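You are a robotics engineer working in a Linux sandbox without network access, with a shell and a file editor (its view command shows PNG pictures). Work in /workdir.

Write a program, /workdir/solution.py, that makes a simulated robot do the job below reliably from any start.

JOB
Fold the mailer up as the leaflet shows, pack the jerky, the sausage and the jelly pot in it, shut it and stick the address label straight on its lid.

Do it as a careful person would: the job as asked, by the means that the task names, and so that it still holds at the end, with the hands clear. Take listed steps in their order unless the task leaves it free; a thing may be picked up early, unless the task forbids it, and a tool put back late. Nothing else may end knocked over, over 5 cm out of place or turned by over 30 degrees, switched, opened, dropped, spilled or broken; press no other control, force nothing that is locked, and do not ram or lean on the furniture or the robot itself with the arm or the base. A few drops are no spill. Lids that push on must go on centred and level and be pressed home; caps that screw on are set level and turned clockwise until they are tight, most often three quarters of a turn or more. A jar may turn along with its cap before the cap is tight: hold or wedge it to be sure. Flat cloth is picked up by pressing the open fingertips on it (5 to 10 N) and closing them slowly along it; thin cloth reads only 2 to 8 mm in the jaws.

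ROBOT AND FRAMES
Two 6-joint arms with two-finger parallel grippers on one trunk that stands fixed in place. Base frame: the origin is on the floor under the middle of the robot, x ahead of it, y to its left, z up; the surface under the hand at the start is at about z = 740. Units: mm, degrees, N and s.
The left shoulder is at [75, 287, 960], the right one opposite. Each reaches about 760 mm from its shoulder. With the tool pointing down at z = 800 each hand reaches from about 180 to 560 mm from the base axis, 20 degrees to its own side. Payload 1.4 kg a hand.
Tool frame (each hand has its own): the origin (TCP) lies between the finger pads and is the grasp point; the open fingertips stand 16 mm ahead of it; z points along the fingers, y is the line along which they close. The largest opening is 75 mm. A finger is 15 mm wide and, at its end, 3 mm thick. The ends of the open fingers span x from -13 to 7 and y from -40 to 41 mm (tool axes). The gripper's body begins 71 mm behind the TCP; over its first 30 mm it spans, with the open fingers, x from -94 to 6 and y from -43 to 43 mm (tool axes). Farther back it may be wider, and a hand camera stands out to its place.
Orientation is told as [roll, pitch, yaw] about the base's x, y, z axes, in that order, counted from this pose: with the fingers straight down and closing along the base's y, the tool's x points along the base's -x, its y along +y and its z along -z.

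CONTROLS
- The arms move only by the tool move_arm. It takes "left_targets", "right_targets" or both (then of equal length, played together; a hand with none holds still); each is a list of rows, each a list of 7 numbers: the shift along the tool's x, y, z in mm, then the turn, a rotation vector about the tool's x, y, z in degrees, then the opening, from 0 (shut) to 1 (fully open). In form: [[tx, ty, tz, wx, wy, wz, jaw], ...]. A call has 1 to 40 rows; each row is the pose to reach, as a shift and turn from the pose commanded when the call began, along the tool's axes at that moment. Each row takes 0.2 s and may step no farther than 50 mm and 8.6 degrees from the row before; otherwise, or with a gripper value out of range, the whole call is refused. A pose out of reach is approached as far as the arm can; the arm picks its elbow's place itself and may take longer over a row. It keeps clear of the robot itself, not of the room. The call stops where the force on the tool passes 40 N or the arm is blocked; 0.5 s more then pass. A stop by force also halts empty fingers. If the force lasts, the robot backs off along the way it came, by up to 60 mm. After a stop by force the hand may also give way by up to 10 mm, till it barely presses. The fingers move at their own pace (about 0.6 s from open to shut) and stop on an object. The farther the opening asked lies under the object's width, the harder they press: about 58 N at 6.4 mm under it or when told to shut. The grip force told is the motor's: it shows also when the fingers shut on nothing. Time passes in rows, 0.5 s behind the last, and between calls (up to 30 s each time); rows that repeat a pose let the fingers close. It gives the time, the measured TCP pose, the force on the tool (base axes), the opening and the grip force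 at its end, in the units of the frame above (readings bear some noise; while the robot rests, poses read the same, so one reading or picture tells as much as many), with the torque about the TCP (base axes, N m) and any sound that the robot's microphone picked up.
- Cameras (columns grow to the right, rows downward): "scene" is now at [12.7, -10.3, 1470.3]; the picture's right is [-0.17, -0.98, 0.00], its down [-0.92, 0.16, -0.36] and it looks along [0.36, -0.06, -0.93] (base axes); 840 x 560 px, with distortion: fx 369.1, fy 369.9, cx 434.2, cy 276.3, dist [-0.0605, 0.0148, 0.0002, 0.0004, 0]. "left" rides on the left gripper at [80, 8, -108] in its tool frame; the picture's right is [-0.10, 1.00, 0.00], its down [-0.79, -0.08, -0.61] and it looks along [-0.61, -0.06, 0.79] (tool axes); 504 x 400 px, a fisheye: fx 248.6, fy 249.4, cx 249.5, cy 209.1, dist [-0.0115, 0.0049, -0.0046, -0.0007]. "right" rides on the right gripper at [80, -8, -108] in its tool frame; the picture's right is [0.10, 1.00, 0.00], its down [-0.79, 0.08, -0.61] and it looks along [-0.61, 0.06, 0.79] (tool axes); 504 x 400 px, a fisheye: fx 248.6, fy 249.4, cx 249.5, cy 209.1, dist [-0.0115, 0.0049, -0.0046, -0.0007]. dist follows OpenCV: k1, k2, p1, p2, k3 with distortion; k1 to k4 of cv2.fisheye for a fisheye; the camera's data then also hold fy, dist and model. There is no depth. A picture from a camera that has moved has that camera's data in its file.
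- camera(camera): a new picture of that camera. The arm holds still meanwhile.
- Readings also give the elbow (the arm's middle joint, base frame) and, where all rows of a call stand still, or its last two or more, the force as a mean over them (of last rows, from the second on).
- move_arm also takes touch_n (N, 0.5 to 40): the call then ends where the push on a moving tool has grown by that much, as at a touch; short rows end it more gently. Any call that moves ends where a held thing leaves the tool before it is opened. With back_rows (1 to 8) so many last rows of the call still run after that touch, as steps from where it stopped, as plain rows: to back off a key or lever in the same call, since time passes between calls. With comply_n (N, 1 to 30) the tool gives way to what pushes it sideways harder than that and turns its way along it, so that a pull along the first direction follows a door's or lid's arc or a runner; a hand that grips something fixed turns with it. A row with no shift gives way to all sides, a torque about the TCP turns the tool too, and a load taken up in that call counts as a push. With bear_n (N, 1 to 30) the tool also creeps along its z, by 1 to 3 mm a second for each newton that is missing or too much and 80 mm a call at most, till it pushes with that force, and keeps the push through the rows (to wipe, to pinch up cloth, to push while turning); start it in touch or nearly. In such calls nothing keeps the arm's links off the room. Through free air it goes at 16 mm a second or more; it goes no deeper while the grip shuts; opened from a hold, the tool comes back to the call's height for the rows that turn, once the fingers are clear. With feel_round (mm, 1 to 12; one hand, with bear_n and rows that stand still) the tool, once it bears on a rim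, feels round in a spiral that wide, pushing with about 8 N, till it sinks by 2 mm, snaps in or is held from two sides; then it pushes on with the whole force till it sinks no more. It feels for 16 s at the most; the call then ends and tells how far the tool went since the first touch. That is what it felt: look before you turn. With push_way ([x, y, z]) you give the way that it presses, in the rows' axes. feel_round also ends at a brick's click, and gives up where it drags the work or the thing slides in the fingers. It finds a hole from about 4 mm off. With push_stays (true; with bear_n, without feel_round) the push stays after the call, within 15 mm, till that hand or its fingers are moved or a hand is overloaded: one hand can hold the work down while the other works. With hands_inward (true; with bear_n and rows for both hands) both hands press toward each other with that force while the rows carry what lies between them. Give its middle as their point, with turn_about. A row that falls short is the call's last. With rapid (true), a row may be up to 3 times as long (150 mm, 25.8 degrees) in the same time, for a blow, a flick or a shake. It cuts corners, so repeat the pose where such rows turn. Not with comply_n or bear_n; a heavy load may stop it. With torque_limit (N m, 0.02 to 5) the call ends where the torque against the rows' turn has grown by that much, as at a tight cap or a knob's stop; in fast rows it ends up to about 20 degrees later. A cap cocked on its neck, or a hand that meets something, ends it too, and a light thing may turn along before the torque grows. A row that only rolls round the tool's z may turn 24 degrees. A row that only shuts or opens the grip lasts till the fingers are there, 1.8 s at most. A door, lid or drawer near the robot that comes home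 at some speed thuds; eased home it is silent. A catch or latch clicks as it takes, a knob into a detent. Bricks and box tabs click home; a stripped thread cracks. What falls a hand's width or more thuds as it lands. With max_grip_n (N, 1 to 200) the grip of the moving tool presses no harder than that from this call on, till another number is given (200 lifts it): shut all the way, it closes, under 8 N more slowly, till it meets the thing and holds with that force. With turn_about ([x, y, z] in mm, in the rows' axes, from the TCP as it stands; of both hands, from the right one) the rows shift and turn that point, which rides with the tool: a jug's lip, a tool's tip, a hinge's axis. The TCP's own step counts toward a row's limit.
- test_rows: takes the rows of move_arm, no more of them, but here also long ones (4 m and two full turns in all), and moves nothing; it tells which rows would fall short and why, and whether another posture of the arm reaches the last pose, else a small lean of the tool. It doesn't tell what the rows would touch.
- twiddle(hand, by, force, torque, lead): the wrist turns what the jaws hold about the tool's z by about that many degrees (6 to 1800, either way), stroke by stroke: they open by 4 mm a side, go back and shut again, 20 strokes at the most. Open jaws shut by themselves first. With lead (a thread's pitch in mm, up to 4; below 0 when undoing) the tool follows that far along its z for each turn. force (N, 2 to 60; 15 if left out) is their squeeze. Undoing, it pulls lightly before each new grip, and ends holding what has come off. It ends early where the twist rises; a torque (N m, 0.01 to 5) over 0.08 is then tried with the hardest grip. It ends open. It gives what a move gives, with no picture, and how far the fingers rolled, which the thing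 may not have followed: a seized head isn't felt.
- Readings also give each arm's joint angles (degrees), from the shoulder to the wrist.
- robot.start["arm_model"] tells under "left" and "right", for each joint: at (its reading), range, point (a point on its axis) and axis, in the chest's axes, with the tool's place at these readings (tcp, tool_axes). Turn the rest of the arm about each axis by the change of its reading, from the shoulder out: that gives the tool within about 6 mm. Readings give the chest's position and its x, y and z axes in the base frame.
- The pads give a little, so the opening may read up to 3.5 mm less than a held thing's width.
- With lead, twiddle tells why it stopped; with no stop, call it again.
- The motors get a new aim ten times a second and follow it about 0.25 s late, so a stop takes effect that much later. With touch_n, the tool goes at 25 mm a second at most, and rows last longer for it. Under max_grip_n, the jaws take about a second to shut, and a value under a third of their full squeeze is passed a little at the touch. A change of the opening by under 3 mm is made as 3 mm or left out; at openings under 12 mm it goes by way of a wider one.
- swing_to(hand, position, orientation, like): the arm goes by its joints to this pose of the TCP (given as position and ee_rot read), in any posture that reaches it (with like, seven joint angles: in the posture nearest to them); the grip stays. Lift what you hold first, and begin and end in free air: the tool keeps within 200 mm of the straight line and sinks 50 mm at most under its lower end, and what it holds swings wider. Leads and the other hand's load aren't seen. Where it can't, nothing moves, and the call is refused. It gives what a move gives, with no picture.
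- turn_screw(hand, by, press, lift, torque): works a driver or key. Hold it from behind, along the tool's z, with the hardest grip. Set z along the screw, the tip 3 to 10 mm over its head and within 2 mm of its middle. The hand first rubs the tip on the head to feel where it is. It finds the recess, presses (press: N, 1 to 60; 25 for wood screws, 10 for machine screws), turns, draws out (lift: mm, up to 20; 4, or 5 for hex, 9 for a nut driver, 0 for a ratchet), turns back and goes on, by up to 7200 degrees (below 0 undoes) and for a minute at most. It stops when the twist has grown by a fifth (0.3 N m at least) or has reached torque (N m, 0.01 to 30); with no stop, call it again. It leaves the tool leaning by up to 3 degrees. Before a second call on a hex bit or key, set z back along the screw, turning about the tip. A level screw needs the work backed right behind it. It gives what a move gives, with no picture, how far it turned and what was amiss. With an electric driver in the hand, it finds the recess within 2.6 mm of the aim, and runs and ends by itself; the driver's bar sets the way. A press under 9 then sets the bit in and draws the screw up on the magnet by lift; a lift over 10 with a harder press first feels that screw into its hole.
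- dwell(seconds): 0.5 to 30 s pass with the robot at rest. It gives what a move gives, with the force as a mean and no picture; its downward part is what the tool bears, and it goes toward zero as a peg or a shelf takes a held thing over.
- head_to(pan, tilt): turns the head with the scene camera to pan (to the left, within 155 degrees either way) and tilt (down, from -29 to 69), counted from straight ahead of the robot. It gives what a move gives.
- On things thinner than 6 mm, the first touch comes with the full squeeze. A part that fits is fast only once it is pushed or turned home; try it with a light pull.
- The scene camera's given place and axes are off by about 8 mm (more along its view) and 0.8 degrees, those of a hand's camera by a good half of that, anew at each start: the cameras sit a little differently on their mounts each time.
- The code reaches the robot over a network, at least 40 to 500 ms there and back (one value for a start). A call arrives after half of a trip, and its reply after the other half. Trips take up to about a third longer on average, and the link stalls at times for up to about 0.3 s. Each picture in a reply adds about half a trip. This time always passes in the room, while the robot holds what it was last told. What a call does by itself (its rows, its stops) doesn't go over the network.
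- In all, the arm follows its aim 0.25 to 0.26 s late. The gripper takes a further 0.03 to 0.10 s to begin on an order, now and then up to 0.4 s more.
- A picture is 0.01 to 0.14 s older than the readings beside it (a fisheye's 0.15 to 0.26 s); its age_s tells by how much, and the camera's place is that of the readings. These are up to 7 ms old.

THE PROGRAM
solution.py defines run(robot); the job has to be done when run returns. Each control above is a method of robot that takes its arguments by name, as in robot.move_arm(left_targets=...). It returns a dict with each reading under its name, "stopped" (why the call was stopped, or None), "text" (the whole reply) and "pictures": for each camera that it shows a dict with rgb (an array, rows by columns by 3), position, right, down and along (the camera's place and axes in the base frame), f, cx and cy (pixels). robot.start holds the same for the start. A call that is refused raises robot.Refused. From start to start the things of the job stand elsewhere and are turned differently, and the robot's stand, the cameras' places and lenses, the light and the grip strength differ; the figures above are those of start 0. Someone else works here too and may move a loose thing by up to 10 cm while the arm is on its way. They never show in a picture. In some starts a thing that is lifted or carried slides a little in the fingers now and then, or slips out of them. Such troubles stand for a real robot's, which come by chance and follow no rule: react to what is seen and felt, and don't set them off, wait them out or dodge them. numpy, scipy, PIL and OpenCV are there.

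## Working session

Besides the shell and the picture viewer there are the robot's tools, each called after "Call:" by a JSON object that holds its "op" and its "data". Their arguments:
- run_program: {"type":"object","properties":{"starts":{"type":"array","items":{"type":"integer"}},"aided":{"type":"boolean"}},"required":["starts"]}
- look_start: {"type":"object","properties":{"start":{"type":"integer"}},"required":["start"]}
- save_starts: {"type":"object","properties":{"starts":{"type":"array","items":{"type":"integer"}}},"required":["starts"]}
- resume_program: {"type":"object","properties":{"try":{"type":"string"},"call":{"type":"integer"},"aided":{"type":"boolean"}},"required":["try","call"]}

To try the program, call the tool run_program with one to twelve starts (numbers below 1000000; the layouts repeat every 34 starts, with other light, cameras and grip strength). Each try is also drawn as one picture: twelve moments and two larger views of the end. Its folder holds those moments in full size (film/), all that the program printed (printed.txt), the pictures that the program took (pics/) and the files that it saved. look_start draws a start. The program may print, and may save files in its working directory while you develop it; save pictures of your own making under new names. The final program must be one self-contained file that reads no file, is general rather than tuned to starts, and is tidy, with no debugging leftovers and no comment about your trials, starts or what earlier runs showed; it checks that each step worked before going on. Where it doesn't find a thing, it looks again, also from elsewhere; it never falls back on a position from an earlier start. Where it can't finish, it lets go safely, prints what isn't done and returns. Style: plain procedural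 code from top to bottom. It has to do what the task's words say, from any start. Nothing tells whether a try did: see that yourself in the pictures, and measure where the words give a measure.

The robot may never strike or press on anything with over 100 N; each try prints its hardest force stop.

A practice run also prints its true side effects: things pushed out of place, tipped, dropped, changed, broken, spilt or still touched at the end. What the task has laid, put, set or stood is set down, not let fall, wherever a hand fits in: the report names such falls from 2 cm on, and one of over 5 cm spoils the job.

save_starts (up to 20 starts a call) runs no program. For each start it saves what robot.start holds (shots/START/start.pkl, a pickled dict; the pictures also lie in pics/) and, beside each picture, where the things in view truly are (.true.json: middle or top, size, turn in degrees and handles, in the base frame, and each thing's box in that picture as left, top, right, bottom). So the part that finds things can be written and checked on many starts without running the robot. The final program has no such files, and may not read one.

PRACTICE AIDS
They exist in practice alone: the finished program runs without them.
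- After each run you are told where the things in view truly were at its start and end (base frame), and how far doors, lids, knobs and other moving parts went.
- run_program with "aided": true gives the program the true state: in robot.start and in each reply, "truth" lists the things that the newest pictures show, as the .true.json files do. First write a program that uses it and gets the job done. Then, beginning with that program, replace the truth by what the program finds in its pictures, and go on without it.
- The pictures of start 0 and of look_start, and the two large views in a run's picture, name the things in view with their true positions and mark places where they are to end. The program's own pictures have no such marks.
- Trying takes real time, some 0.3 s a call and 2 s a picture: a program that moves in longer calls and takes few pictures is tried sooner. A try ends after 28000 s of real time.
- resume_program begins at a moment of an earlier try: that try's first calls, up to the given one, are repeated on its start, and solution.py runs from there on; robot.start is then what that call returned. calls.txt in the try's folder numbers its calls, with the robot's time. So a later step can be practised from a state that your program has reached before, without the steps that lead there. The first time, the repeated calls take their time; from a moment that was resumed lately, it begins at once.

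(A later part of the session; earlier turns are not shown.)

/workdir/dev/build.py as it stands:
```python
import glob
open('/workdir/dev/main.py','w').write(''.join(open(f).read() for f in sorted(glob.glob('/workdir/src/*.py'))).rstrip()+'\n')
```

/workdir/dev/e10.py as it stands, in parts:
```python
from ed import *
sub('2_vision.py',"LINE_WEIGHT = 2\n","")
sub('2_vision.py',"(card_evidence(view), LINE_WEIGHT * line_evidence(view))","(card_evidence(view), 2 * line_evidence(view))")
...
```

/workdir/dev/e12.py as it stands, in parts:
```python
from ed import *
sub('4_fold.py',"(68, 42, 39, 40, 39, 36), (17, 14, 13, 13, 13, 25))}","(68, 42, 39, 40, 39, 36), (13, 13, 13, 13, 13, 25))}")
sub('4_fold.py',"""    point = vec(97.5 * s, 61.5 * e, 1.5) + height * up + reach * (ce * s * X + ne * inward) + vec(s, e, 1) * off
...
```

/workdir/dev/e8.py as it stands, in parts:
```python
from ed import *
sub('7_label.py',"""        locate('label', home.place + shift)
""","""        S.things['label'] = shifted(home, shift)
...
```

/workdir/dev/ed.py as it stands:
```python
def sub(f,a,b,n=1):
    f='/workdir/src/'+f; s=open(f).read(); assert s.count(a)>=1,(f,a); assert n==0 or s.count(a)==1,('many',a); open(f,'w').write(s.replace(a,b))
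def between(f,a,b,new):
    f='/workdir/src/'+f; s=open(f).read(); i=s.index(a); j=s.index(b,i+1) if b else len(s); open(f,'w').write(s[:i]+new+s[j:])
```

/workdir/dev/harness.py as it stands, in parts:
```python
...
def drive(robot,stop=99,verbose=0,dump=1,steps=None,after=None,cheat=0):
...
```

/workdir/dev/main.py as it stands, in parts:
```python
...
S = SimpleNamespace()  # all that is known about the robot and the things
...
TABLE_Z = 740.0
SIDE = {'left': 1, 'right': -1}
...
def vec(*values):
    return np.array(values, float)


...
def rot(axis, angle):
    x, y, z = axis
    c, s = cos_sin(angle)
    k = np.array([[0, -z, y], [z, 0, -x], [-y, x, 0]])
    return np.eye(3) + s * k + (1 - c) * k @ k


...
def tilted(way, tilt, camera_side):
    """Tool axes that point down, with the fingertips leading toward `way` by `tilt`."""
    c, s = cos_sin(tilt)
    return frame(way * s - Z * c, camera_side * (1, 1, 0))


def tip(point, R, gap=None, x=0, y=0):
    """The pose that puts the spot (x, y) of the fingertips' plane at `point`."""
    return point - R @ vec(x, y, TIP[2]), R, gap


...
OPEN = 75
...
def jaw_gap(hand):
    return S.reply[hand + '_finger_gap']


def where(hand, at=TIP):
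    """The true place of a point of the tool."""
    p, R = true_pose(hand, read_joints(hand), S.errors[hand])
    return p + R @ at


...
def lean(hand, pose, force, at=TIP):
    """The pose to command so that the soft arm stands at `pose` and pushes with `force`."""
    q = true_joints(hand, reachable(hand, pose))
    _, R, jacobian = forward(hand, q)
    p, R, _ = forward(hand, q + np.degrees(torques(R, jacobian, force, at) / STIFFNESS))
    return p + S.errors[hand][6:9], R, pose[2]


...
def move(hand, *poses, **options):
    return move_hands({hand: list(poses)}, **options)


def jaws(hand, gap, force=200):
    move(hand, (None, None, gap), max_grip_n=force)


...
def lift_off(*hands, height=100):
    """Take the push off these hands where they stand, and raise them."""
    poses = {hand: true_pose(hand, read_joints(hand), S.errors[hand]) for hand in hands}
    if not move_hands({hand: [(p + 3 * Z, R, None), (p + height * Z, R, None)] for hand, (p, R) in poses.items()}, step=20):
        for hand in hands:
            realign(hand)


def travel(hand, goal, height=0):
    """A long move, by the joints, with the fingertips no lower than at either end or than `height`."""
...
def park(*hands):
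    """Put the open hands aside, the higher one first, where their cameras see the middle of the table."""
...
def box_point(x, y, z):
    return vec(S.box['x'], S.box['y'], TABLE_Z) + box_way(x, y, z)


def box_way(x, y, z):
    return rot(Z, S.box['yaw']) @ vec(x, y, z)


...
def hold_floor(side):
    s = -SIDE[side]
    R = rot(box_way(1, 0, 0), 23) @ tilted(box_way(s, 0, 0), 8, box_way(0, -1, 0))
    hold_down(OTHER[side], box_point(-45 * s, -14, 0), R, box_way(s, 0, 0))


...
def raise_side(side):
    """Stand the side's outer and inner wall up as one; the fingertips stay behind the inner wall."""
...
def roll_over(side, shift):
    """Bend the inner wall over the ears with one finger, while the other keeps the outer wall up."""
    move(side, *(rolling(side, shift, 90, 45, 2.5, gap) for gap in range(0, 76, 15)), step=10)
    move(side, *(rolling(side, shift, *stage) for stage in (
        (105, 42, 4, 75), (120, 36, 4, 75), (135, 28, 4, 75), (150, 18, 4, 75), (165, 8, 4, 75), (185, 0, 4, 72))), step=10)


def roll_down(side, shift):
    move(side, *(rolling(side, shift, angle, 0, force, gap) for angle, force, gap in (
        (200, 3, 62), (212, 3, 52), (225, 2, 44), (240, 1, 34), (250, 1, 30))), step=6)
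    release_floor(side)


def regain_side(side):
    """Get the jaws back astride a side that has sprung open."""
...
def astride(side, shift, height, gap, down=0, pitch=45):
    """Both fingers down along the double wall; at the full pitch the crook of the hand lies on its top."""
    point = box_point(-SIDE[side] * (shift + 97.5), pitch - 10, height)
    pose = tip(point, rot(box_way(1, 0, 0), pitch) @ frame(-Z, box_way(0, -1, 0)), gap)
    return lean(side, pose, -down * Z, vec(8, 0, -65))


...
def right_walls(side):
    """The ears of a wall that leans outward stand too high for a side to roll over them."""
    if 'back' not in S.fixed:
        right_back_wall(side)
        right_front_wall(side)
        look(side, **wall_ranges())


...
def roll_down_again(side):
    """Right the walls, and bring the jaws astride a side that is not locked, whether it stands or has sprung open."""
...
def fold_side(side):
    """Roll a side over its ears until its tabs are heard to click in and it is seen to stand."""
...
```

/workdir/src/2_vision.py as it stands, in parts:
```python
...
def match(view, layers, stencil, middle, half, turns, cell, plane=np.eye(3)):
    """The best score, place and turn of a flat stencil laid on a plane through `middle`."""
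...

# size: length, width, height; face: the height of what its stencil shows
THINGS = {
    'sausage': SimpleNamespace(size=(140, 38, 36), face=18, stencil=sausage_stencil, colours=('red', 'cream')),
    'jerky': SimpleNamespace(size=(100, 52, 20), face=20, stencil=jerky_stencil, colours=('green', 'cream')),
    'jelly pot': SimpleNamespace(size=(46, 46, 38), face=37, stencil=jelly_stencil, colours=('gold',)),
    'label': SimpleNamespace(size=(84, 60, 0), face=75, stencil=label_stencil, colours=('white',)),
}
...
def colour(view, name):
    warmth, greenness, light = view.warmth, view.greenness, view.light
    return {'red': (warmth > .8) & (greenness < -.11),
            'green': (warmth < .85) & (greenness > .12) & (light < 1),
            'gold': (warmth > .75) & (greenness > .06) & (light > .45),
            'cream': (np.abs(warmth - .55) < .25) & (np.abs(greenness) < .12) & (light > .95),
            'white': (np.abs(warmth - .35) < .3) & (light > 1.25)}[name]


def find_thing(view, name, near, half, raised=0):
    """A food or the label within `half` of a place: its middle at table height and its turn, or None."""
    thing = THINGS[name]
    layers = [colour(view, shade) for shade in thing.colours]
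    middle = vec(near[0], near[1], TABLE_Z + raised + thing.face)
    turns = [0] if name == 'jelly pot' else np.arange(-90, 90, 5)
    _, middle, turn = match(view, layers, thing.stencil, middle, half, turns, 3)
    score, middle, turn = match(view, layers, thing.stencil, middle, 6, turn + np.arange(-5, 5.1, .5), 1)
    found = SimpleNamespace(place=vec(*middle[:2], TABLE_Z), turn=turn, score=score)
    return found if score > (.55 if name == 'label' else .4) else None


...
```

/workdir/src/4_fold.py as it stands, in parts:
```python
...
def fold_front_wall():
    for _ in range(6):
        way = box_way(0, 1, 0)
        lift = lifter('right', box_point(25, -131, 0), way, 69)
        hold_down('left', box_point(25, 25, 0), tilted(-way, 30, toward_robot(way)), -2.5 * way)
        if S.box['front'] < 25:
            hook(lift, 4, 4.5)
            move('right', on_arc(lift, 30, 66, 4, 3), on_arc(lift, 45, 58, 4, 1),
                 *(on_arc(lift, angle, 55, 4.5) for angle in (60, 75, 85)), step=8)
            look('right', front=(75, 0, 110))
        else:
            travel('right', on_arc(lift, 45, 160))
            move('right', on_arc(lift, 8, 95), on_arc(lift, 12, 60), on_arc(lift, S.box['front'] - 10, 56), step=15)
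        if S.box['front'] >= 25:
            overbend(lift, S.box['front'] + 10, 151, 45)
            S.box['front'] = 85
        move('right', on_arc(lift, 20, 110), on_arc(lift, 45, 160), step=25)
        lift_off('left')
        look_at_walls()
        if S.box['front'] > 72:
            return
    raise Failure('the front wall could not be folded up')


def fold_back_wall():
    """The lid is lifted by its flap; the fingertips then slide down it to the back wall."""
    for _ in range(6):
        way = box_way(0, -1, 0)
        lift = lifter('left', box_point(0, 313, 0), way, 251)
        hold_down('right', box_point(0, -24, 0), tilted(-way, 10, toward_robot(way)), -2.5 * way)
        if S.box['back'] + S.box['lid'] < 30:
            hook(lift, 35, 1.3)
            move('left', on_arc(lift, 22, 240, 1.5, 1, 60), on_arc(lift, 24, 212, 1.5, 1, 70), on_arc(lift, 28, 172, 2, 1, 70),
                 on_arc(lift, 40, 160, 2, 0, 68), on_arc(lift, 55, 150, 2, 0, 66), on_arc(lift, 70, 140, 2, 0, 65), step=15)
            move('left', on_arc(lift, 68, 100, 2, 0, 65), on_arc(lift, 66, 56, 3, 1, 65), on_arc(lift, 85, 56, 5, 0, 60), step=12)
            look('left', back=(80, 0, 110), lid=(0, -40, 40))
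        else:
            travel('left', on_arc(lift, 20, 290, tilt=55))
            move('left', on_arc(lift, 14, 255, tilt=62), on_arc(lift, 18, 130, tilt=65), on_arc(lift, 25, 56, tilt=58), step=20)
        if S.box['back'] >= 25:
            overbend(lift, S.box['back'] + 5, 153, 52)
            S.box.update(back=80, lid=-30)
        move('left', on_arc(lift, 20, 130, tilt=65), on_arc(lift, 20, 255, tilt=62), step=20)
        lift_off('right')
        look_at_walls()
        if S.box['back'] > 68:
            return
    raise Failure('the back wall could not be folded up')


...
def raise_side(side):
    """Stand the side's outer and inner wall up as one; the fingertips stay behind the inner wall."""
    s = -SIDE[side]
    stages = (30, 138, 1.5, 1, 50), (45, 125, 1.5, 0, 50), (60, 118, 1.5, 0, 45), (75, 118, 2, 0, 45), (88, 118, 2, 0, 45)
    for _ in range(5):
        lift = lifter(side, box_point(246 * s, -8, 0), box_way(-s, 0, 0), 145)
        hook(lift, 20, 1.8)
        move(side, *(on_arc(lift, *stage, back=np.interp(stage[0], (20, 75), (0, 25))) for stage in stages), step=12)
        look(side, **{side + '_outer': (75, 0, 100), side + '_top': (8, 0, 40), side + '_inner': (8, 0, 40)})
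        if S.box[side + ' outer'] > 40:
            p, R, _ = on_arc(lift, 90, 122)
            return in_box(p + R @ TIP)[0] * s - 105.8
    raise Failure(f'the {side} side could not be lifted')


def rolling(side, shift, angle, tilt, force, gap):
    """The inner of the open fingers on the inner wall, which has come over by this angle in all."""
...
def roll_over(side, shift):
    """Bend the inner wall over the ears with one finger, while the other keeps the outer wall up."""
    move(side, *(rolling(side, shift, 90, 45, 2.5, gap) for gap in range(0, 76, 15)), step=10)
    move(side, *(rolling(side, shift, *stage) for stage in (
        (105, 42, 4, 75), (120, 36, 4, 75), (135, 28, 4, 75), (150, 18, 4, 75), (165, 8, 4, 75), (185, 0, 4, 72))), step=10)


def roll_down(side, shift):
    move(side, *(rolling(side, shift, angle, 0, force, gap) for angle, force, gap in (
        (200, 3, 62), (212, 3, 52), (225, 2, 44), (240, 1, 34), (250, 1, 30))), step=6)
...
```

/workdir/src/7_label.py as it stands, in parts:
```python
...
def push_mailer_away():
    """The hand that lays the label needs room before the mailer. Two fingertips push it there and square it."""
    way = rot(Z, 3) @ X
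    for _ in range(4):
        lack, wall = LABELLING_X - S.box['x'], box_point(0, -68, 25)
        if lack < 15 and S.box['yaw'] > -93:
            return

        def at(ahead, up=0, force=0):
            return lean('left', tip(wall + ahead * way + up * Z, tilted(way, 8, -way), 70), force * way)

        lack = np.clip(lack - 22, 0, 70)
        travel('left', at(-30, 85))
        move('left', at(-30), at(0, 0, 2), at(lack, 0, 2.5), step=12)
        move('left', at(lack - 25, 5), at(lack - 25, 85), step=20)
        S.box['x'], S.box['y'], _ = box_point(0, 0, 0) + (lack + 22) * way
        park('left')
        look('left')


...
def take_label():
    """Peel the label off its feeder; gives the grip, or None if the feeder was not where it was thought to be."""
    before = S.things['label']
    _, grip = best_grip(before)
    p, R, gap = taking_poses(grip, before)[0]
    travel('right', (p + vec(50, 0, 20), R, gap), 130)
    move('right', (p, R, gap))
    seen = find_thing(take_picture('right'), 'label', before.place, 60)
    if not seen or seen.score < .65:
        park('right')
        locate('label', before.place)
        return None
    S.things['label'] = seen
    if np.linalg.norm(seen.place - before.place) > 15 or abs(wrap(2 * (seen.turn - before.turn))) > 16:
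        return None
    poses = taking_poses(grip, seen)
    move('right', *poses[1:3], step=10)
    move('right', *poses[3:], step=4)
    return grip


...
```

```bash
cd /workdir/dev; cat > e13.py <<'E'
from ed import *
sub('2_vision.py',"""colours=('red', 'cream')),""","""looks=[('red', 'cream')]),""")
sub('2_vision.py',"""colours=('green', 'cream')),""","""looks=[('green', 'cream')]),""")
sub('2_vision.py',"""colours=('gold',)),""","""looks=[('gold',)]),""")
sub('2_vision.py',"""colours=('white',)),""","""looks=[('white',), ('dim white',)]),""")
sub('2_vision.py',"""# size: length, width, height; face: the height of what its stencil shows""","""# size: length, width, height; face: the height of what its stencil shows; looks: the colours that this may have""")
sub('2_vision.py',"""view.greenness, view.light
    return {""","""view.greenness, view.light
    white = (np.abs(warmth - .35) < .3) & (light > 1.25)
    return {""")
sub('2_vision.py',"""            'white': (np.abs(warmth - .35) < .3) & (light > 1.25)}[name]""","""            'white': white,
            'dim white': white | (np.abs(warmth - .45) < .22) & (light > .88)}[name]""")
between('2_vision.py',"    thing = THINGS[name]\n    layers = [colour","    found = SimpleNamespace(place","""    thing, fits = THINGS[name], []
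    start = vec(near[0], near[1], TABLE_Z + raised + thing.face)
    turns = [0] if name == 'jelly pot' else np.arange(-90, 90, 5)
    for shades in thing.looks:
        layers = [colour(view, shade) for shade in shades]
        _, middle, turn = match(view, layers, thing.stencil, start, half, turns, 3)
        fits.append(match(view, layers, thing.stencil, middle, 6, turn + np.arange(-5, 5.1, .5), 1))
    score, middle, turn = max(fits, key=lambda fit: fit[0])
""")
sub('7_label.py',"if not seen or seen.score < .65:","if not seen:")
sub('7_label.py',"""    for _ in range(4):
        grip = take_label()""","""    for _ in range(5):
        grip = take_label()""")
sub('4_fold.py',"S.box['front'] + 10, 151, 45)","S.box['front'] + 10, 145, 45)")
sub('4_fold.py',"S.box['back'] + 5, 153, 52)","S.box['back'] + 5, 151, 52)")
sub('4_fold.py',"""(165, 8, 4, 75), (185, 0, 4, 72))), step=10)
""","""(165, 8, 4, 75), (185, 0, 4, 72))), step=10)
    for force in (9, 14, 20):  # its edge may catch on top of a wall that leans inward
        if where(side)[2] > TABLE_Z + 70:
            move(side, rolling(side, shift, 185, 0, force, 72), step=5)
""")
E
python e13.py; grep -n "colours" ../src/*.py; python build.py; cat > ../solution.py <<'E'
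import sys; sys.path.insert(0,'/workdir/dev')
from harness import *
from harness import drive
def run(robot): drive(robot,stop=7,verbose=1)
E
```

```text
../src/2_vision.py:3:def add_colours(view):
../src/2_vision.py:4:    """Measure the picture's colours against the table's."""
../src/2_vision.py:29:    add_colours(view)
../src/2_vision.py:148:# size: length, width, height; face: the height of what its stencil shows; looks: the colours that this may have
```

Call:
{"op": "resume_program", "data": {"try": "119_start108", "call": 385, "aided": true}}

```text
start 108: the program ran to its end; ended at 739 s after 64 calls; force stops 0; side effects: none; picture: runs/120_start108/film.png
truly, at the start (base frame, mm): mailer middle [382.0, -46.0, 741.0], turned -109.0 degrees; jerky middle [618.0, 131.0, 750.0], turned -161.0 degrees; mailer inside top [386.0, -47.0, 743.0], turned -109.0 degrees; sausage middle [450.0, 289.0, 758.0], turned 162.0 degrees; jelly pot middle [629.0, 286.0, 759.0], turned -56.0 degrees; address label middle [522.0, -374.0, 815.0], turned -120.0 degrees; mailer front wall middle [292.0, -14.0, 741.0], turned to 0.0 degrees (shut 90.0, open 0.0); mailer right front ear middle [251.0, -132.0, 741.0], turned to -0.0 degrees (shut 90.0, open 0.0); mailer right outer wall middle [337.0, -174.0, 741.0], turned to 0.0 degrees (shut 90.0, open 0.0); mailer right wall top middle [324.0, -209.0, 741.0], turned to 0.0 degrees (shut 90.0, open 0.0); mailer back wall middle [473.0, -78.0, 741.0], turned to -0.0 degrees (shut 90.0, open 0.0); mailer right back ear middle [430.0, -195.0, 741.0], turned to 0.0 degrees (shut 90.0, open 0.0); mailer right inner wall middle [312.0, -245.0, 741.0], turned to 0.0 degrees (shut 90.0, open 0.0);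 mailer left front ear middle [334.0, 104.0, 741.0], turned to -0.0 degrees (shut 90.0, open 0.0); mailer left outer wall middle [427.0, 82.0, 741.0], turned to 0.0 degrees (shut 90.0, open 0.0); mailer left back ear middle [513.0, 41.0, 741.0], turned to 0.0 degrees (shut 90.0, open 0.0)
truly, at the end (base frame, mm): mailer middle [395.0, 65.0, 741.0], turned -91.0 degrees; jerky middle [330.0, 474.0, 750.0], turned -116.0 degrees; mailer inside top [399.0, 65.0, 743.0], turned -91.0 degrees; sausage middle [493.0, 454.0, 758.0], turned 178.0 degrees; jelly pot middle [563.0, 321.0, 759.0], turned -56.0 degrees; address label middle [522.0, -374.0, 815.0], turned -120.0 degrees; mailer left lid wing middle [474.0, 179.0, 869.0], turned to 0.0 degrees (shut 90.0, open 0.0); mailer left inner wall middle [398.0, 276.0, 742.0], turned to 0.1 degrees (shut 90.0, open 0.0); mailer left front ear middle [322.0, 188.0, 775.0], turned to -29.7 degrees (shut 90.0, open 0.0); mailer left wall top middle [397.0, 238.0, 742.0], turned to 0.1 degrees (shut 90.0, open 0.0); mailer left outer wall middle [397.0, 201.0, 742.0], turned to 0.0 degrees (shut 90.0, open 0.0); mailer left back ear middle [470.0, 187.0, 774.0], turned to -22.8 degrees (shut 90.0, open 0.0); label feeder middle [557.0, -395.0, 777.0], turned -120.0 degrees; mailer tuck flap middle [492.0, 64.0, 958.0], turned to -1.3 degrees (shut 90.0, open 0.0); mailer lid middle [472.0, 64.0, 869.0], turned to -10.3 degrees (shut 90.0, open 0.0); mailer front wall middle [334.0, 66.0, 776.0], turned to 90.8 degrees (shut 90.0, open 0.0)
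truly, parts that move: mailer front wall turns from 90 (shut) to 0 (open) degrees: 0 at the start, 0 to 153.9 on the way, 90.8 at the end; mailer right front ear turns from 90 (shut) to 0 (open) degrees: -0 at the start, -54.8 to 152.2 on the way, 89.6 at the end; mailer right outer wall turns from 90 (shut) to 0 (open) degrees: 0 at the start, 0 to 90.3 on the way, 89.6 at the end; mailer right wall top turns from 90 (shut) to 0 (open) degrees: 0 at the start, 0 to 99 on the way, 93.8 at the end; mailer back wall turns from 90 (shut) to 0 (open) degrees: -0 at the start, -0.1 to 151.5 on the way, 87.9 at the end; mailer right back ear turns from 90 (shut) to 0 (open) degrees: 0 at the start, -46.3 to 147.9 on the way, 89.5 at the end; mailer right inner wall turns from 90 (shut) to 0 (open) degrees: 0 at the start, 0 to 113 on the way, 85.6 at the end; mailer left front ear turns from 90 (shut) to 0 (open) degrees: -0 at the start, -54.8 to -0 on the way, -29.7 at the end
checkpoint 1.9 6 385
6@385 7@449 real 144s
```

```bash
cd /workdir; tail -32 runs/120_start108/log.txt | cut -c1-170; cat solution.py; ls runs | tail -3
```

```text
  412 creep_to_edg:1288  r[246 -6  1]g0
  413 creep_to_edg:1288  r[246 -6  1]g0
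  414 creep_to_edg:1288  r[245 -6  2]g0
  415 creep_to_edg:1290  r[245 -6  1]g0
  416 hook:1313 ro=6 rt=5 ri=4 r[242 -6 23]g0
  417 hook:1314 ro=13 rt=11 ri=10 r[231 -6 52]g0
  418 raise_side:1515 rbe=89 ro=86 rt=7 ri=6 r[103 -8 123]g0
  421 LOOK raise_side:1516 d0.013 0.7s err -5.1,8.5,0.5 ro=84/86 rt=6/6 ri=2/6
  422 roll_over:1537 ro=90 r[121  3 107]g75
  423 roll_over:1538 rt=67 ri=26 r[86 -9 77]g72
  424 roll_over:1542 ro=88 rt=89 ri=39 r[ 98 -12 50]g72
  425 roll_down:1546 ro=90 rt=99 ri=58 r[91 21 29]g29
  426 release_floo:1446 M377,60,0 y-86 t0 B=88 l[-61 -19 111]g0
  427 lock_side:1574 M382,60,0 y-86 t0 lid=-10 ri=61 r[89 28 22]g29
  428 lock_side:1575 M397,75,4 y-92 t2 F=91 rt=67 ri=113 r[86 33 24]g8
  429 lock_side:1578 M397,71,0 y-92 t0 B=86 rt=70 ri=106 r[87 32 22]g13
  430 lock_side:1579  r[87 34 23]g13
  431 lock_side:1581 M397,72,2 y-92 t1 rt=68 ri=112 r[88 34 23]g9
  432 lock_side:1582  r[88 34 23]g9
  433 lock_side:1583  r[90 32 20]g9
  434 lock_side:1584 M397,71,4 y-92 t2 rt=70 ri=109 r[87 33 20]g20
  435 lock_side:1585 M397,70,0 y-92 t0 r[89 36 24]g13
  436 lock_side:1581  r[90 36 24]g9
  437 lock_side:1582  r[90 36 24]g9
  438 lock_side:1583 rt=71 r[91 33 21]g9
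  439 lock_side:1584 M397,70,11 y-92 t6 rt=95 ri=85 r[92 33 18]g20 heard:click, click
  440 lock_side:1585 M396,66,0 y-91 t0 B=88 r[92 36 22]g13
  441 lock_side:1589  r[94 34 22]g35
  442 lock_side:1590  r[ 94 34 111]g35
  443 fold_side:1649  l[-281 -40 225]g74
  444 fold_side:1649  r[420 -22 223]g75
  449 LOOK fold_side:1652 d0.000 0.8s err -5.4,6.4,0.6 rfe=86/90 rbe=86/90 rt=87/94 ri=90/86
import sys; sys.path.insert(0,'/workdir/dev')
from harness import *
from harness import drive
def run(robot): drive(robot,stop=7,verbose=1)
119_start77
119_start99
120_start108
```

```bash
cd /workdir
cat > solution.py <<'E'
import sys; sys.path.insert(0,'/workdir/dev')
from harness import *
from harness import drive
import main
real=main.lock_side; n=[0]
def lock_side(side,shift):
    n[0]+=1
    if n[0]>1: return real(side,shift)
    move(side, astride(side, shift, 12, 30, pitch=35), step=5); jaws(side, 0); jaws(side,14)
    move(side, astride(side, shift, 22, 14, 0), step=8)
    move(side, astride(side, shift, 25, OPEN), step=8)
    move(side, astride(side, shift, 115, OPEN), step=15)
main.lock_side=lock_side
def run(robot): drive(robot,stop=7,verbose=1)
E
```

```text
(no output)
```

Call:
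{"op": "resume_program", "data": {"try": "119_start108", "call": 385, "aided": true}}

```text
start 108: the program ran to its end; ended at 1177 s after 267 calls; force stops 1, the hardest at 146 N; side effects: none; picture: runs/121_start108/film.png
truly, at the start (base frame, mm): mailer middle [382.0, -46.0, 741.0], turned -109.0 degrees; jerky middle [618.0, 131.0, 750.0], turned -161.0 degrees; mailer inside top [386.0, -47.0, 743.0], turned -109.0 degrees; sausage middle [450.0, 289.0, 758.0], turned 162.0 degrees; jelly pot middle [629.0, 286.0, 759.0], turned -56.0 degrees; address label middle [522.0, -374.0, 815.0], turned -120.0 degrees; mailer front wall middle [292.0, -14.0, 741.0], turned to 0.0 degrees (shut 90.0, open 0.0); mailer right front ear middle [251.0, -132.0, 741.0], turned to -0.0 degrees (shut 90.0, open 0.0); mailer right outer wall middle [337.0, -174.0, 741.0], turned to 0.0 degrees (shut 90.0, open 0.0); mailer right wall top middle [324.0, -209.0, 741.0], turned to 0.0 degrees (shut 90.0, open 0.0); mailer back wall middle [473.0, -78.0, 741.0], turned to -0.0 degrees (shut 90.0, open 0.0); mailer right back ear middle [430.0, -195.0, 741.0], turned to 0.0 degrees (shut 90.0, open 0.0); mailer right inner wall middle [312.0, -245.0, 741.0], turned to 0.0 degrees (shut 90.0, open 0.0); mailer left front ear middle [334.0, 104.0, 741.0], turned to -0.0 degrees (shut 90.0, open 0.0); mailer left outer wall middle [427.0, 82.0, 741.0], turned to 0.0 degrees (shut 90.0, open 0.0); mailer left back ear middle [513.0, 41.0, 741.0], turned to 0.0 degrees (shut 90.0, open 0.0)
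truly, at the end (base frame, mm): mailer middle [389.0, 173.0, 741.0], turned -96.0 degrees; jerky middle [328.0, 475.0, 750.0], turned -118.0 degrees; mailer inside top [393.0, 172.0, 743.0], turned -96.0 degrees; sausage middle [493.0, 454.0, 758.0], turned 178.0 degrees; jelly pot middle [563.0, 321.0, 759.0], turned -56.0 degrees; address label middle [522.0, -374.0, 815.0], turned -120.0 degrees; mailer left lid wing middle [483.0, 279.0, 869.0], turned to 0.0 degrees (shut 90.0, open 0.0); mailer left front ear middle [328.0, 301.0, 775.0], turned to -29.0 degrees (shut 90.0, open 0.0); mailer tuck flap middle [494.0, 162.0, 956.0], turned to -1.2 degrees (shut 90.0, open 0.0); mailer left wall top middle [407.0, 345.0, 742.0], turned to 0.3 degrees (shut 90.0, open 0.0); mailer left inner wall middle [411.0, 382.0, 742.0], turned to 0.1 degrees (shut 90.0, open 0.0); mailer left outer wall middle [403.0, 307.0, 742.0], turned to 0.3 degrees (shut 90.0, open 0.0); mailer lid middle [471.0, 164.0, 868.0], turned to -9.1 degrees (shut 90.0, open 0.0); mailer left back ear middle [477.0, 287.0, 774.0], turned to -22.8 degrees (shut 90.0, open 0.0); mailer front wall middle [328.0, 179.0, 776.0], turned to 90.4 degrees (shut 90.0, open 0.0); label feeder middle [557.0, -395.0, 777.0], turned -120.0 degrees
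truly, parts that move: mailer front wall turns from 90 (shut) to 0 (open) degrees: 0 at the start, 0 to 92.2 on the way, 90.4 at the end; mailer right front ear turns from 90 (shut) to 0 (open) degrees: -0 at the start, -0 to 90.6 on the way, 80.8 at the end; mailer right outer wall turns from 90 (shut) to 0 (open) degrees: 0 at the start, 0 to 90.3 on the way, 13.6 at the end; mailer right wall top turns from 90 (shut) to 0 (open) degrees: 0 at the start, 0 to 98.8 on the way, 50.4 at the end; mailer back wall turns from 90 (shut) to 0 (open) degrees: -0 at the start, -0 to 92.2 on the way, 88.4 at the end; mailer right back ear turns from 90 (shut) to 0 (open) degrees: 0 at the start, 0 to 91 on the way, 86.4 at the end; mailer right inner wall turns from 90 (shut) to 0 (open) degrees: 0 at the start, 0 to 112.7 on the way, 45.1 at the end; mailer left front ear turns from 90 (shut) to 0 (open) degrees: -0 at the start, -29.9 to -0 on the way, -29 at the end
checkpoint 1.3 6 385
6@385 FAILURE the right side could not be locked real 817s
```

```bash
cd /workdir; cp dev/main.py /tmp/main_v3.py; sed -n '/roll_over/,$p' runs/121_start108/log.txt | cut -c1-170 | head -120
```

```text
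  422 roll_over:1537 ro=90 r[121  4 107]g75
  423 roll_over:1538 rt=70 ri=23 r[87 -8 77]g72
  424 roll_over:1542 rt=68 ri=24 r[88 -9 76]g72
  425 roll_over:1542 rt=98 ri=62 r[116 -27 34]g72
  426 roll_down:1546 ri=60 r[91 20 27]g29
  427 release_floo:1446 M377,60,0 y-87 t0 F=90 B=87 l[-60 -19 110]g0
  428 fold_side:1648 M383,60,0 y-87 t0 ri=62 r[89 28 21]g29
  429 fold_side:1648 M397,75,3 y-92 t2 B=86 lid=-9 rt=67 ri=113 r[86 33 23]g8
  430 fold_side:1648 M397,71,0 y-92 t0 rt=71 ri=104 r[87 32 22]g14
  431 fold_side:1648 M400,69,1 y-92 t0 r[88 36 23]g14
  432 fold_side:1648 M398,66,0 y-91 t0 r[93 35 23]g75
  433 fold_side:1648  r[ 95 35 111]g75
  434 fold_side:1649  r[419 -22 222]g75
  435 fold_side:1649  l[-281 -41 223]g75
  440 LOOK fold_side:1652 d0.000 0.7s err -4.7,6.2,0.2 rfe=85/90 rbe=85/90 rt=89/71 ri=90/104
  445 LOOK roll_down_ag:1626 d0.000 0.8s err -4.7,6.2,0.2 rfe=85/90 rbe=85/90 rt=89/71 ri=90/104
  446 hold_down:1235  l[-46 -14 110]g0
  447 hold_down:1237  l[-45 -13 27]g0
  448 hold_down:1238  l[-45 -14  5]g0
  449 hold_down:1243  l[-46 -18  3]g0
  450 right_back_w:1486  r[181 126 178]g0
  451 right_back_w:1487  r[105 126 139]g0
  452 right_back_w:1488 B=88 r[105 98 141]g0
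  453 right_back_w:1488 B=90 lid=-8 r[106 89 146]g0
  454 right_back_w:1488 lid=-6 rw=4 r[105 83 150]g0
  455 right_back_w:1488 B=92 lid=-2 rt=56 ri=59 r[105 73 151]g0
  456 right_back_w:1488 lid=1 rw=6 r[106 65 150]g0
  457 right_back_w:1488 lid=4 rw=8 r[106 60 150]g0
  458 right_back_w:1488 M396,65,0 y-93 t0 r[107 54 151]g0
  459 right_back_w:1488  r[107 53 151]g0
  461 right_back_w:1490 B=89 lid=-7 rw=2 r[185 115 141]g0
  462 right_back_w:1491  r[194 20 165]g0
  463 right_front_:1502 ro=51 r[ 79 -103 110]g0
  464 right_front_:1503 M398,66,0 y-91 t0 rt=60 r[ 80 -74 47]g0
  465 right_front_:1504 rt=58 r[ 81 -96 107]g0
  468 LOOK right_walls:1602 d0.022 0.7s err -4.0,7.3,0.4 F=93/90 B=87/89 rfe=85/90 rbe=85/90 ro=90/51 rt=89/58 ri=90/59
  469 release_floo:1446 M387,72,1 y-91 t0 F=84 B=87 l[-60 -19 110]g0
  470 roll_down_ag:1631  r[ 98 25 115]g50
  471 roll_down_ag:1632 M414,84,1 y-83 t0 ro=57 ri=62 r[71 60 74]g50
  472 lock_side:1574 ri=61 r[68 73 74]g30
  473 lock_side:1575  r[68 73 74]g0
  474 lock_side:1578  r[68 73 74]g14
  475 lock_side:1579  r[77 78 73]g14
  476 lock_side:1581  r[78 78 73]g0
  477 lock_side:1582  r[78 78 73]g0
  478 lock_side:1583 M393,126,0 y-88 t0 F=87 ro=8 ri=68 r[114 56 19]g0 STOP stopped in row 21 (right hand): the force on the tool passed its limit at 146 N (the readings 
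  479 lock_side:1583  l[-61 -19 110]g0
  480 lock_side:1584 M392,136,1 y-87 t0 ro=10 ri=62 r[115 54 17]g20
  481 lock_side:1585 M389,147,0 y-91 t0 B=86 lid=-9 ro=14 ri=59 r[108 23  7]g15
  482 lock_side:1581  r[107 22  7]g0
  483 lock_side:1582  r[107 22  7]g0
  484 lock_side:1583  r[109 18  2]g0
  485 lock_side:1584  r[119 18  4]g20
  486 lock_side:1585  r[108 22  9]g14
  487 lock_side:1581  r[104 22  9]g0
  488 lock_side:1582  r[105 22  9]g0
  489 lock_side:1583  r[109 16  3]g0
  490 lock_side:1584  r[118 16  4]g20
  491 lock_side:1585  r[106 21  9]g14
  492 lock_side:1581  r[106 22 10]g0
  493 lock_side:1582  r[106 22 10]g0
  494 lock_side:1583  r[110 15  3]g0
  495 lock_side:1584  r[120 16  4]g20
  496 lock_side:1585  r[106 23 11]g14
  497 lock_side:1581  r[105 22 10]g0
  498 lock_side:1582  r[105 22 10]g0
  499 lock_side:1583  r[109 15  2]g0
  500 lock_side:1584  r[119 15  4]g20
  501 lock_side:1585 ro=16 r[106 21  9]g14
  502 lock_side:1589 M394,180,0 y-91 t0 B=84 r[102 26 16]g75
  503 lock_side:1590  r[ 99 31 106]g75
  504 fold_side:1649  l[-276 -47 223]g75
  506 fold_side:1649  r[424 -32 223]g75
  512 LOOK fold_side:1652 d0.008 2.6s err -5.2,6.9,0.4 lid=-10/-9 ro=12/17 rt=87/58 ri=90/58
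  517 LOOK roll_down_ag:1626 d0.002 1.3s err -5.4,7.1,0.4 ro=16/17 rt=57/58 ri=58/58
  518 hold_down:1235 rfe=86 l[-45 -14 109]g0
  519 hold_down:1237 rbe=87 l[-45 -13 27]g0
  520 hold_down:1238  l[-46 -14  5]g0
  521 hold_down:1243  l[-46 -17  3]g0
  522 right_back_w:1486  r[181 126 178]g0
  523 right_back_w:1487  r[107 126 139]g0
  524 right_back_w:1488 B=87 r[104 99 140]g0
  525 right_back_w:1488 B=90 r[106 90 148]g0
  526 right_back_w:1488 B=92 r[105 82 150]g0
  527 right_back_w:1488 lid=-4 rw=4 r[105 73 150]g0
  528 right_back_w:1488 lid=-0 rw=5 r[105 66 151]g0
  529 right_back_w:1488 lid=2 rw=8 r[105 60 151]g0
  530 right_back_w:1488 M392,179,0 y-93 t0 r[108 55 151]g0
  531 right_back_w:1488  r[107 54 151]g0
  533 right_back_w:1490 B=89 lid=-7 rw=1 r[184 116 135]g0
  534 right_back_w:1491  r[195 20 165]g0
  535 right_front_:1502  r[ 82 -106 106]g0
  536 right_front_:1503 M395,180,0 y-90 t0 F=90 ro=13 r[ 83 -70 44]g0
  537 right_front_:1504 ro=16 r[ 81 -96 106]g0
  540 LOOK right_walls:1602 d0.000 0.6s err -5.2,8.1,0.6 F=91/90 B=85/89 lid=-3/-8 rfe=90/86
  541 regain_side:1560  r[158 -12 132]g75
  542 regain_side:1561 rfe=90 ro=23 r[55 -4 78]g62
  543 roll_down:1546 ro=4 ri=63 r[98 22 20]g30
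  544 release_floo:1446 M387,181,1 y-90 t0 F=79 B=88 ro=12 rt=54 ri=56 l[-60 -19 110]g0
  545 lock_side:1574  r[96 26 14]g30
  546 lock_side:1575 M387,183,0 y-90 t0 rbe=90 ro=14 r[97 25 13]g2
  547 lock_side:1578 rbe=88 r[96 25 13]g14
  548 lock_side:1579 F=83 rfe=88 ro=3 ri=58 r[101 36 12]g14
  549 lock_side:1581 M389,178,0 y-92 t0 rfe=90 ro=8 ri=55 r[102 34 12]g2
  550 lock_side:1582  r[102 34 12]g3
  551 lock_side:1583  r[104 31  7]g3
  552 lock_side:1584 M389,175,0 y-93 t0 F=86 rfe=82 ro=2 r[105 32  6]g20
  553 lock_side:1585 ro=9 r[104 33 11]g14
  554 lock_side:1581 M388,178,1 y-92 t1 rfe=85 rt=52 ri=53 r[102 32 13]g2
  555 lock_side:1582  r[103 32 13]g3
  556 lock_side:1583 ro=11 r[105 28  6]g3
  557 lock_side:1584 M388,175,1 y-94 t0 rfe=81 ro=4 r[105 28  6]g20
  558 lock_side:1585 rfe=82 ro=14 r[104 30 12]g14
  559 lock_side:1581 M388,181,1 y-93 t0 lid=-9 rfe=84 rt=49 ri=50 r[100 32 13]g2
  560 lock_side:1582  r[101 32 13]g3
  561 lock_side:1583 rbe=86 r[103 28  7]g3
  562 lock_side:1584 M389,178,0 y-94 t0 F=88 rfe=79 ro=4 r[104 28  6]g20
  563 lock_side:1585 ro=13 r[103 30 12]g14
  564 lock_side:1581 M390,182,1 y-94 t0 rfe=83 r[101 32 13]g2
  565 lock_side:1582  r[101 32 13]g3
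```

```bash
cd /workdir/dev
cat > e14.py <<'E'
from ed import *
between('4_fold.py','def regain_side(side):','def astride(','''def regain_side(side):
    """Get the jaws back astride a side that is not locked, whether it stands or has sprung open."""
    s = -SIDE[side]

    def at(x, z, tilt, gap, force=0):
        R = rot(box_way(1, 0, 0), 25) @ tilted(box_way(-s, 0, 0), tilt, box_way(0, -1, 0))
        finger = np.sign(R[:, 1] @ box_way(s, 0, 0)) * gap / 2
        return lean(side, tip(box_point(s * x, 0, z), R, gap, y=finger), box_way(-s * force, 0, 0))

    travel(side, at(190, 110, 45, OPEN))
    move(side, at(190, 14, 45, OPEN), at(160, 14, 45, OPEN), at(138, 32, 45, OPEN, 1), at(104, 45, 45, OPEN, 3),
         at(104, 55, 20, OPEN, 3), step=12)


''')
between('4_fold.py','def lock_side(side, shift):','def wall_ranges','''def squeeze_side(side, shift):
    """Squeeze a side's two walls together; tells whether the jaws hold them, low down."""
    for height in (12, 16):  # the top must be free to rise while the tabs sweep over the floor
        if where(side)[2] > TABLE_Z + 45:
            return False
        move(side, astride(side, shift, height, 30, pitch=35), step=5)
        jaws(side, 0)
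        if jaw_gap(side) < 15:
            break
    return jaw_gap(side) > 5 and where(side)[2] < TABLE_Z + 45


def lock_side(side, shift):
    """Press the tabs of a squeezed side into their slots."""
    jaws(side, 14)
    move(side, astride(side, shift, 18, 14, 3), step=5)
    for _ in range(6):
        jaws(side, 0, 40)
        jaws(side, 0, 6)  # a harder grip would keep the walls from sliding on the ears
        if jaw_gap(side) < 5:
            break
        move(side, astride(side, shift, 18, 0, 20), step=4)
        jaws(side, 20)
        move(side, astride(side, shift, 22, 14, 2), step=8)
        if S.clicks >= 2:
            break
    gap = 35 if S.clicks else OPEN  # a side that springs open in narrow jaws would rise with them
    move(side, astride(side, shift, 25, gap), step=8)
    move(side, astride(side, shift, 115, gap), step=15)


''')
between('4_fold.py','def roll_down_again(side):','        park(\'left\', \'right\')\n        locked','''def fold_side(side):
    """Roll a side over its ears until its tabs are heard to click in and it is seen to stand."""
    shift = raise_side(side)
    roll_over(side, shift)
    for again in range(3):
        if again:
            hold_floor(side)
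            right_walls(side)
            regain_side(side)
        S.clicks = 0
        roll_down(side, shift)
        if squeeze_side(side, shift):
            lock_side(side, shift)
        else:
            jaws(side, OPEN)
            lift_off(side)
''')
E
python e14.py; python build.py; tail -32 ../src/4_fold.py; cat > ../solution.py <<'E'
import sys; sys.path.insert(0,'/workdir/dev')
from harness import *
from harness import drive
import main
real=main.lock_side; seen=set()
def lock_side(side,shift):
    if side in seen: return real(side,shift)
    seen.add(side); jaws(side,14)
    move(side, astride(side, shift, 22, 14, 0), step=8)
    move(side, astride(side, shift, 25, OPEN), step=8)
    move(side, astride(side, shift, 115, OPEN), step=15)
main.lock_side=lock_side
def run(robot): drive(robot,stop=9,verbose=1)
E
```

```text
            if S.box[ear] > 25:  # an ear that is seen edge-on is easily taken for its shadow
                S.box[ear] = max(S.box[ear], ear_angle(view, ear))
    raise Failure(f'the {side} ears could not be folded in')


def fold_side(side):
    """Roll a side over its ears until its tabs are heard to click in and it is seen to stand."""
    shift = raise_side(side)
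    roll_over(side, shift)
    for again in range(3):
        if again:
            hold_floor(side)
            right_walls(side)
            regain_side(side)
        S.clicks = 0
        roll_down(side, shift)
        if squeeze_side(side, shift):
            lock_side(side, shift)
        else:
            jaws(side, OPEN)
            lift_off(side)
        park('left', 'right')
        locked = {side + ' ' + part: 90 for part in ('outer', 'top', 'inner', 'front ear', 'back ear')}
        S.box.update(locked, front=88, back=88)
        look('left', 'right', lid=(S.box['lid'], -70, 50), **{side + '_outer': (90, 20, 95)})
        if S.clicks and S.box[side + ' outer'] > 75:
            S.fixed.update(locked, front=88, back=88)
            S.box.update(S.fixed)
            return
    raise Failure(f'the {side} side could not be locked')
```

Call:
{"op": "resume_program", "data": {"try": "119_start108", "call": 385, "aided": true}}

```text
start 108: the program ran to its end; ended at 1002 s after 214 calls; force stops 0; side effects: none; picture: runs/122_start108/film.png
truly, at the start (base frame, mm): mailer middle [382.0, -46.0, 741.0], turned -109.0 degrees; jerky middle [618.0, 131.0, 750.0], turned -161.0 degrees; mailer inside top [386.0, -47.0, 743.0], turned -109.0 degrees; sausage middle [450.0, 289.0, 758.0], turned 162.0 degrees; jelly pot middle [629.0, 286.0, 759.0], turned -56.0 degrees; address label middle [522.0, -374.0, 815.0], turned -120.0 degrees; mailer front wall middle [292.0, -14.0, 741.0], turned to 0.0 degrees (shut 90.0, open 0.0); mailer right front ear middle [251.0, -132.0, 741.0], turned to -0.0 degrees (shut 90.0, open 0.0); mailer right outer wall middle [337.0, -174.0, 741.0], turned to 0.0 degrees (shut 90.0, open 0.0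); mailer right wall top middle [324.0, -209.0, 741.0], turned to 0.0 degrees (shut 90.0, open 0.0); mailer back wall middle [473.0, -78.0, 741.0], turned to -0.0 degrees (shut 90.0, open 0.0); mailer right back ear middle [430.0, -195.0, 741.0], turned to 0.0 degrees (shut 90.0, open 0.0); mailer right inner wall middle [312.0, -245.0, 741.0], turned to 0.0 degrees (shut 90.0, open 0.0); mailer left front ear middle [334.0, 104.0, 741.0], turned to -0.0 degrees (shut 90.0, open 0.0); mailer left outer wall middle [427.0, 82.0, 741.0], turned to 0.0 degrees (shut 90.0, open 0.0); mailer left back ear middle [513.0, 41.0, 741.0], turned to 0.0 degrees (shut 90.0, open 0.0)
truly, at the end (base frame, mm): mailer middle [387.0, -40.0, 741.0], turned -91.0 degrees; jerky middle [330.0, 474.0, 750.0], turned -116.0 degrees; mailer inside top [391.0, -40.0, 743.0], turned -91.0 degrees; sausage middle [493.0, 454.0, 758.0], turned 178.0 degrees; jelly pot middle [563.0, 321.0, 759.0], turned -56.0 degrees; address label middle [522.0, -374.0, 815.0], turned -120.0 degrees; mailer right lid wing middle [459.0, -156.0, 870.0], turned to 1.3 degrees (shut 90.0, open 0.0); mailer right wall top middle [386.0, -137.0, 811.0], turned to 90.1 degrees (shut 90.0, open 0.0); label feeder middle [557.0, -395.0, 777.0], turned -120.0 degrees; mailer right outer wall middle [386.0, -141.0, 776.0], turned to 89.6 degrees (shut 90.0, open 0.0); mailer right inner wall middle [386.0, -133.0, 777.0], turned to 89.3 degrees (shut 90.0, open 0.0); mailer left lid wing middle [462.0, 75.0, 870.0], turned to 0.0 degrees (shut 90.0, open 0.0); mailer left wall top middle [389.0, 58.0, 811.0], turned to 80.8 degrees (shut 90.0, open 0.0); mailer tuck flap middle [478.0, -41.0, 959.0], turned to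 -1.2 degrees (shut 90.0, open 0.0); mailer left outer wall middle [389.0, 61.0, 776.0], turned to 89.7 degrees (shut 90.0, open 0.0); mailer lid middle [461.0, -41.0, 869.0], turned to -9.4 degrees (shut 90.0, open 0.0)
truly, parts that move: mailer front wall turns from 90 (shut) to 0 (open) degrees: 0 at the start, 0 to 92.2 on the way, 89.1 at the end; mailer right front ear turns from 90 (shut) to 0 (open) degrees: -0 at the start, -0 to 90.5 on the way, 89.6 at the end; mailer right outer wall turns from 90 (shut) to 0 (open) degrees: 0 at the start, 0 to 90.3 on the way, 89.6 at the end; mailer right wall top turns from 90 (shut) to 0 (open) degrees: 0 at the start, 0 to 99.1 on the way, 90.1 at the end; mailer back wall turns from 90 (shut) to 0 (open) degrees: -0 at the start, -0 to 91.1 on the way, 89 at the end; mailer right back ear turns from 90 (shut) to 0 (open) degrees: 0 at the start, 0 to 90.3 on the way, 89.5 at the end; mailer right inner wall turns from 90 (shut) to 0 (open) degrees: 0 at the start, 0 to 109.7 on the way, 89.3 at the end; mailer left front ear turns from 90 (shut) to 0 (open) degrees: -0 at the start, -29.9 to 154 on the way, 89.6 at the end
checkpoint 0.0 6 385
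6@385 7@483 8@543 9@599 real 584s
```

```bash
cd /workdir; cp dev/final_v2.py solution.py; grep -v "creep_to\|fold_ear:\|hook:\|hold_down" runs/122_start108/log.txt | cut -c1-150 | head -150
```

```text
== 6 locking the right side call 385 t638 real 0
  417 raise_side:1515 rbe=89 ro=85 rt=7 ri=6 r[103 -9 122]g0
  420 LOOK raise_side:1516 d0.014 0.7s err -5.1,8.4,0.4 ro=84/85 rt=5/6 ri=3/6
  421 roll_over:1537 ro=90 r[122  2 107]g75
  422 roll_over:1538 rt=68 ri=25 r[ 87 -10 76]g72
  423 roll_over:1542 ro=87 rt=84 ri=48 r[ 99 -14 49]g72
  424 roll_down:1546 ro=90 rt=99 ri=58 r[91 20 29]g29
  425 release_floo:1446 M379,60,0 y-88 t0 F=91 B=88 l[-60 -18 110]g0
  426 squeeze_side:1577 M384,59,0 y-87 t0 lid=-9 ri=61 r[90 28 21]g29
  427 squeeze_side:1578 M394,71,2 y-92 t1 B=86 rt=70 ri=110 r[89 30 22]g8
  428 fold_side:1644 M394,69,0 y-92 t0 r[92 27 16]g15
  429 fold_side:1644  r[91 36 24]g15
  430 fold_side:1644 M394,67,0 y-92 t0 r[95 36 23]g75
  431 fold_side:1644  r[ 96 35 112]g75
  432 fold_side:1648  r[420 -22 222]g75
  433 fold_side:1648  l[-281 -40 224]g74
  438 LOOK fold_side:1651 d0.000 0.8s err -5.0,6.9,0.7 rfe=86/90 rbe=86/90 rt=95/70 ri=92/109
  443 right_back_w:1486  r[182 125 180]g0
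  444 right_back_w:1487  r[106 124 141]g0
  445 right_back_w:1488 B=88 r[105 96 140]g0
  446 right_back_w:1488 lid=-7 r[106 88 147]g0
  447 right_back_w:1488 B=91 rw=4 r[105 81 150]g0
  448 right_back_w:1488 lid=-1 rw=5 r[105 72 150]g0
  449 right_back_w:1488 lid=2 rw=7 r[105 65 150]g0
  450 right_back_w:1488 lid=5 r[106 59 151]g0
  451 right_back_w:1488 M392,67,0 y-93 t0 r[107 55 152]g0
  452 right_back_w:1488  r[107 55 152]g0
  454 right_back_w:1490 lid=-6 rw=1 r[184 115 141]g0
  455 right_back_w:1491  r[194 19 164]g0
  456 right_front_:1502  r[ 80 -103 110]g0
  457 right_front_:1503 M394,67,0 y-92 t0 rt=57 ri=65 r[ 82 -75 45]g0
  458 right_front_:1504 ro=52 rt=53 ri=62 r[ 80 -96 108]g0
  461 LOOK right_walls:1612 d0.025 4.6s err -4.3,8.1,0.2 F=93/91 B=87/90 lid=-3/-6 rfe=86/90 rbe=86/90 ro=91/52 rt=95/53 ri=92/62
  462 regain_side:1560  r[163 -12 133]g75
  463 regain_side:1561 B=90 ro=90 ri=58 r[66 -9 67]g75
  464 roll_down:1546 ro=89 ri=87 r[92 20 25]g29
  465 release_floo:1446 M386,67,0 y-90 t0 F=84 B=88 l[-61 -21 110]g0
  466 squeeze_side:1577 M388,66,0 y-89 t0 r[91 27 17]g29
  467 squeeze_side:1578 M392,75,1 y-91 t0 lid=-8 ri=109 r[92 27 17]g8
  468 lock_side:1586  r[92 27 16]g14
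  469 lock_side:1587  r[92 36 23]g14
  470 lock_side:1589 ri=107 r[91 35 23]g9
  471 lock_side:1590  r[92 36 23]g9
  472 lock_side:1593  r[93 34 20]g9
  473 lock_side:1594 M393,74,6 y-91 t3 ri=94 r[92 34 19]g20 heard:click, click
  474 lock_side:1595 M392,73,0 y-91 t0 F=88 ri=89 r[92 36 22]g13
  475 lock_side:1599  r[95 35 22]g35
  476 lock_side:1600  r[ 96 34 111]g35
  477 fold_side:1648  r[426 -34 223]g75
  478 fold_side:1648  l[-276 -45 223]g75
  483 LOOK fold_side:1651 d0.000 0.7s err -4.7,6.5,0.8 lid=-9/-8 rfe=86/90 rbe=86/90 rt=89/53
== 7 folding in the left ears call 483 t821 real 290
  484 carry_to:1414 rt=90 l[ 0 -69 108]g60
  485 carry_to:1415  l[ -1 -65 39]g60
  486 carry_to:1416 M388,72,1 y-91 t0 F=89 l[ 0 -62 38]g2
  487 carry_to:1417 M387,-32,1 y-90 t0 l[106 -64 39]g2
  488 carry_to:1418  l[107 -63 39]g45
  489 carry_to:1419  l[103 -63 105]g45
  490 look_at_wall:1334  r[321 -34 224]g75
  491 look_at_wall:1334  l[-381 -34 224]g75
  496 LOOK look_at_wall:1335 d0.000 1.3s err -4.4,5.5,0.1 
  543 LOOK fold_ears:1625 d0.000 0.9s err -3.3,6.1,0.2 lfe=84/92 lbe=86/88
== 8 locking the left side call 543 t923 real 452
  579 raise_side:1515 lo=85 lt=7 li=6 l[-104  -9 120]g0
  582 LOOK raise_side:1516 d0.001 0.7s err -4.4,5.1,-0.0 lfe=88/92 lo=83/85 lt=5/6 li=10/6
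  583 roll_over:1537 lo=90 l[-123  3 106]g75
  584 roll_over:1538 lt=98 li=12 l[-91 -10 60]g72
  585 roll_down:1546 M387,-34,0 y-91 t0 lbe=90 li=58 l[-91 22 29]g28
  586 release_floo:1446 M378,-38,0 y-92 t0 lfe=90 r[ 60 -18 111]g0
  587 squeeze_side:1577 M382,-34,0 y-92 t0 li=62 l[-90 28 20]g28
  588 squeeze_side:1578 M386,-45,2 y-91 t1 lt=76 li=104 l[-89 31 21]g9
  589 fold_side:1644 M386,-43,0 y-91 t0 lt=80 li=99 l[-91 28 17]g14 heard:click, click
  590 fold_side:1644 M387,-40,0 y-91 t0 l[-95 37 22]g14
  591 fold_side:1644  l[-96 34 21]g75
  592 fold_side:1644  l[-97 35 111]g75
  593 fold_side:1648 lid=-9 r[322 -32 224]g75
  594 fold_side:1648  l[-379 -33 223]g75
  599 LOOK fold_side:1651 d0.000 0.7s err -3.4,6.6,0.5 lbe=83/90 lt=89/81 li=90/98
```

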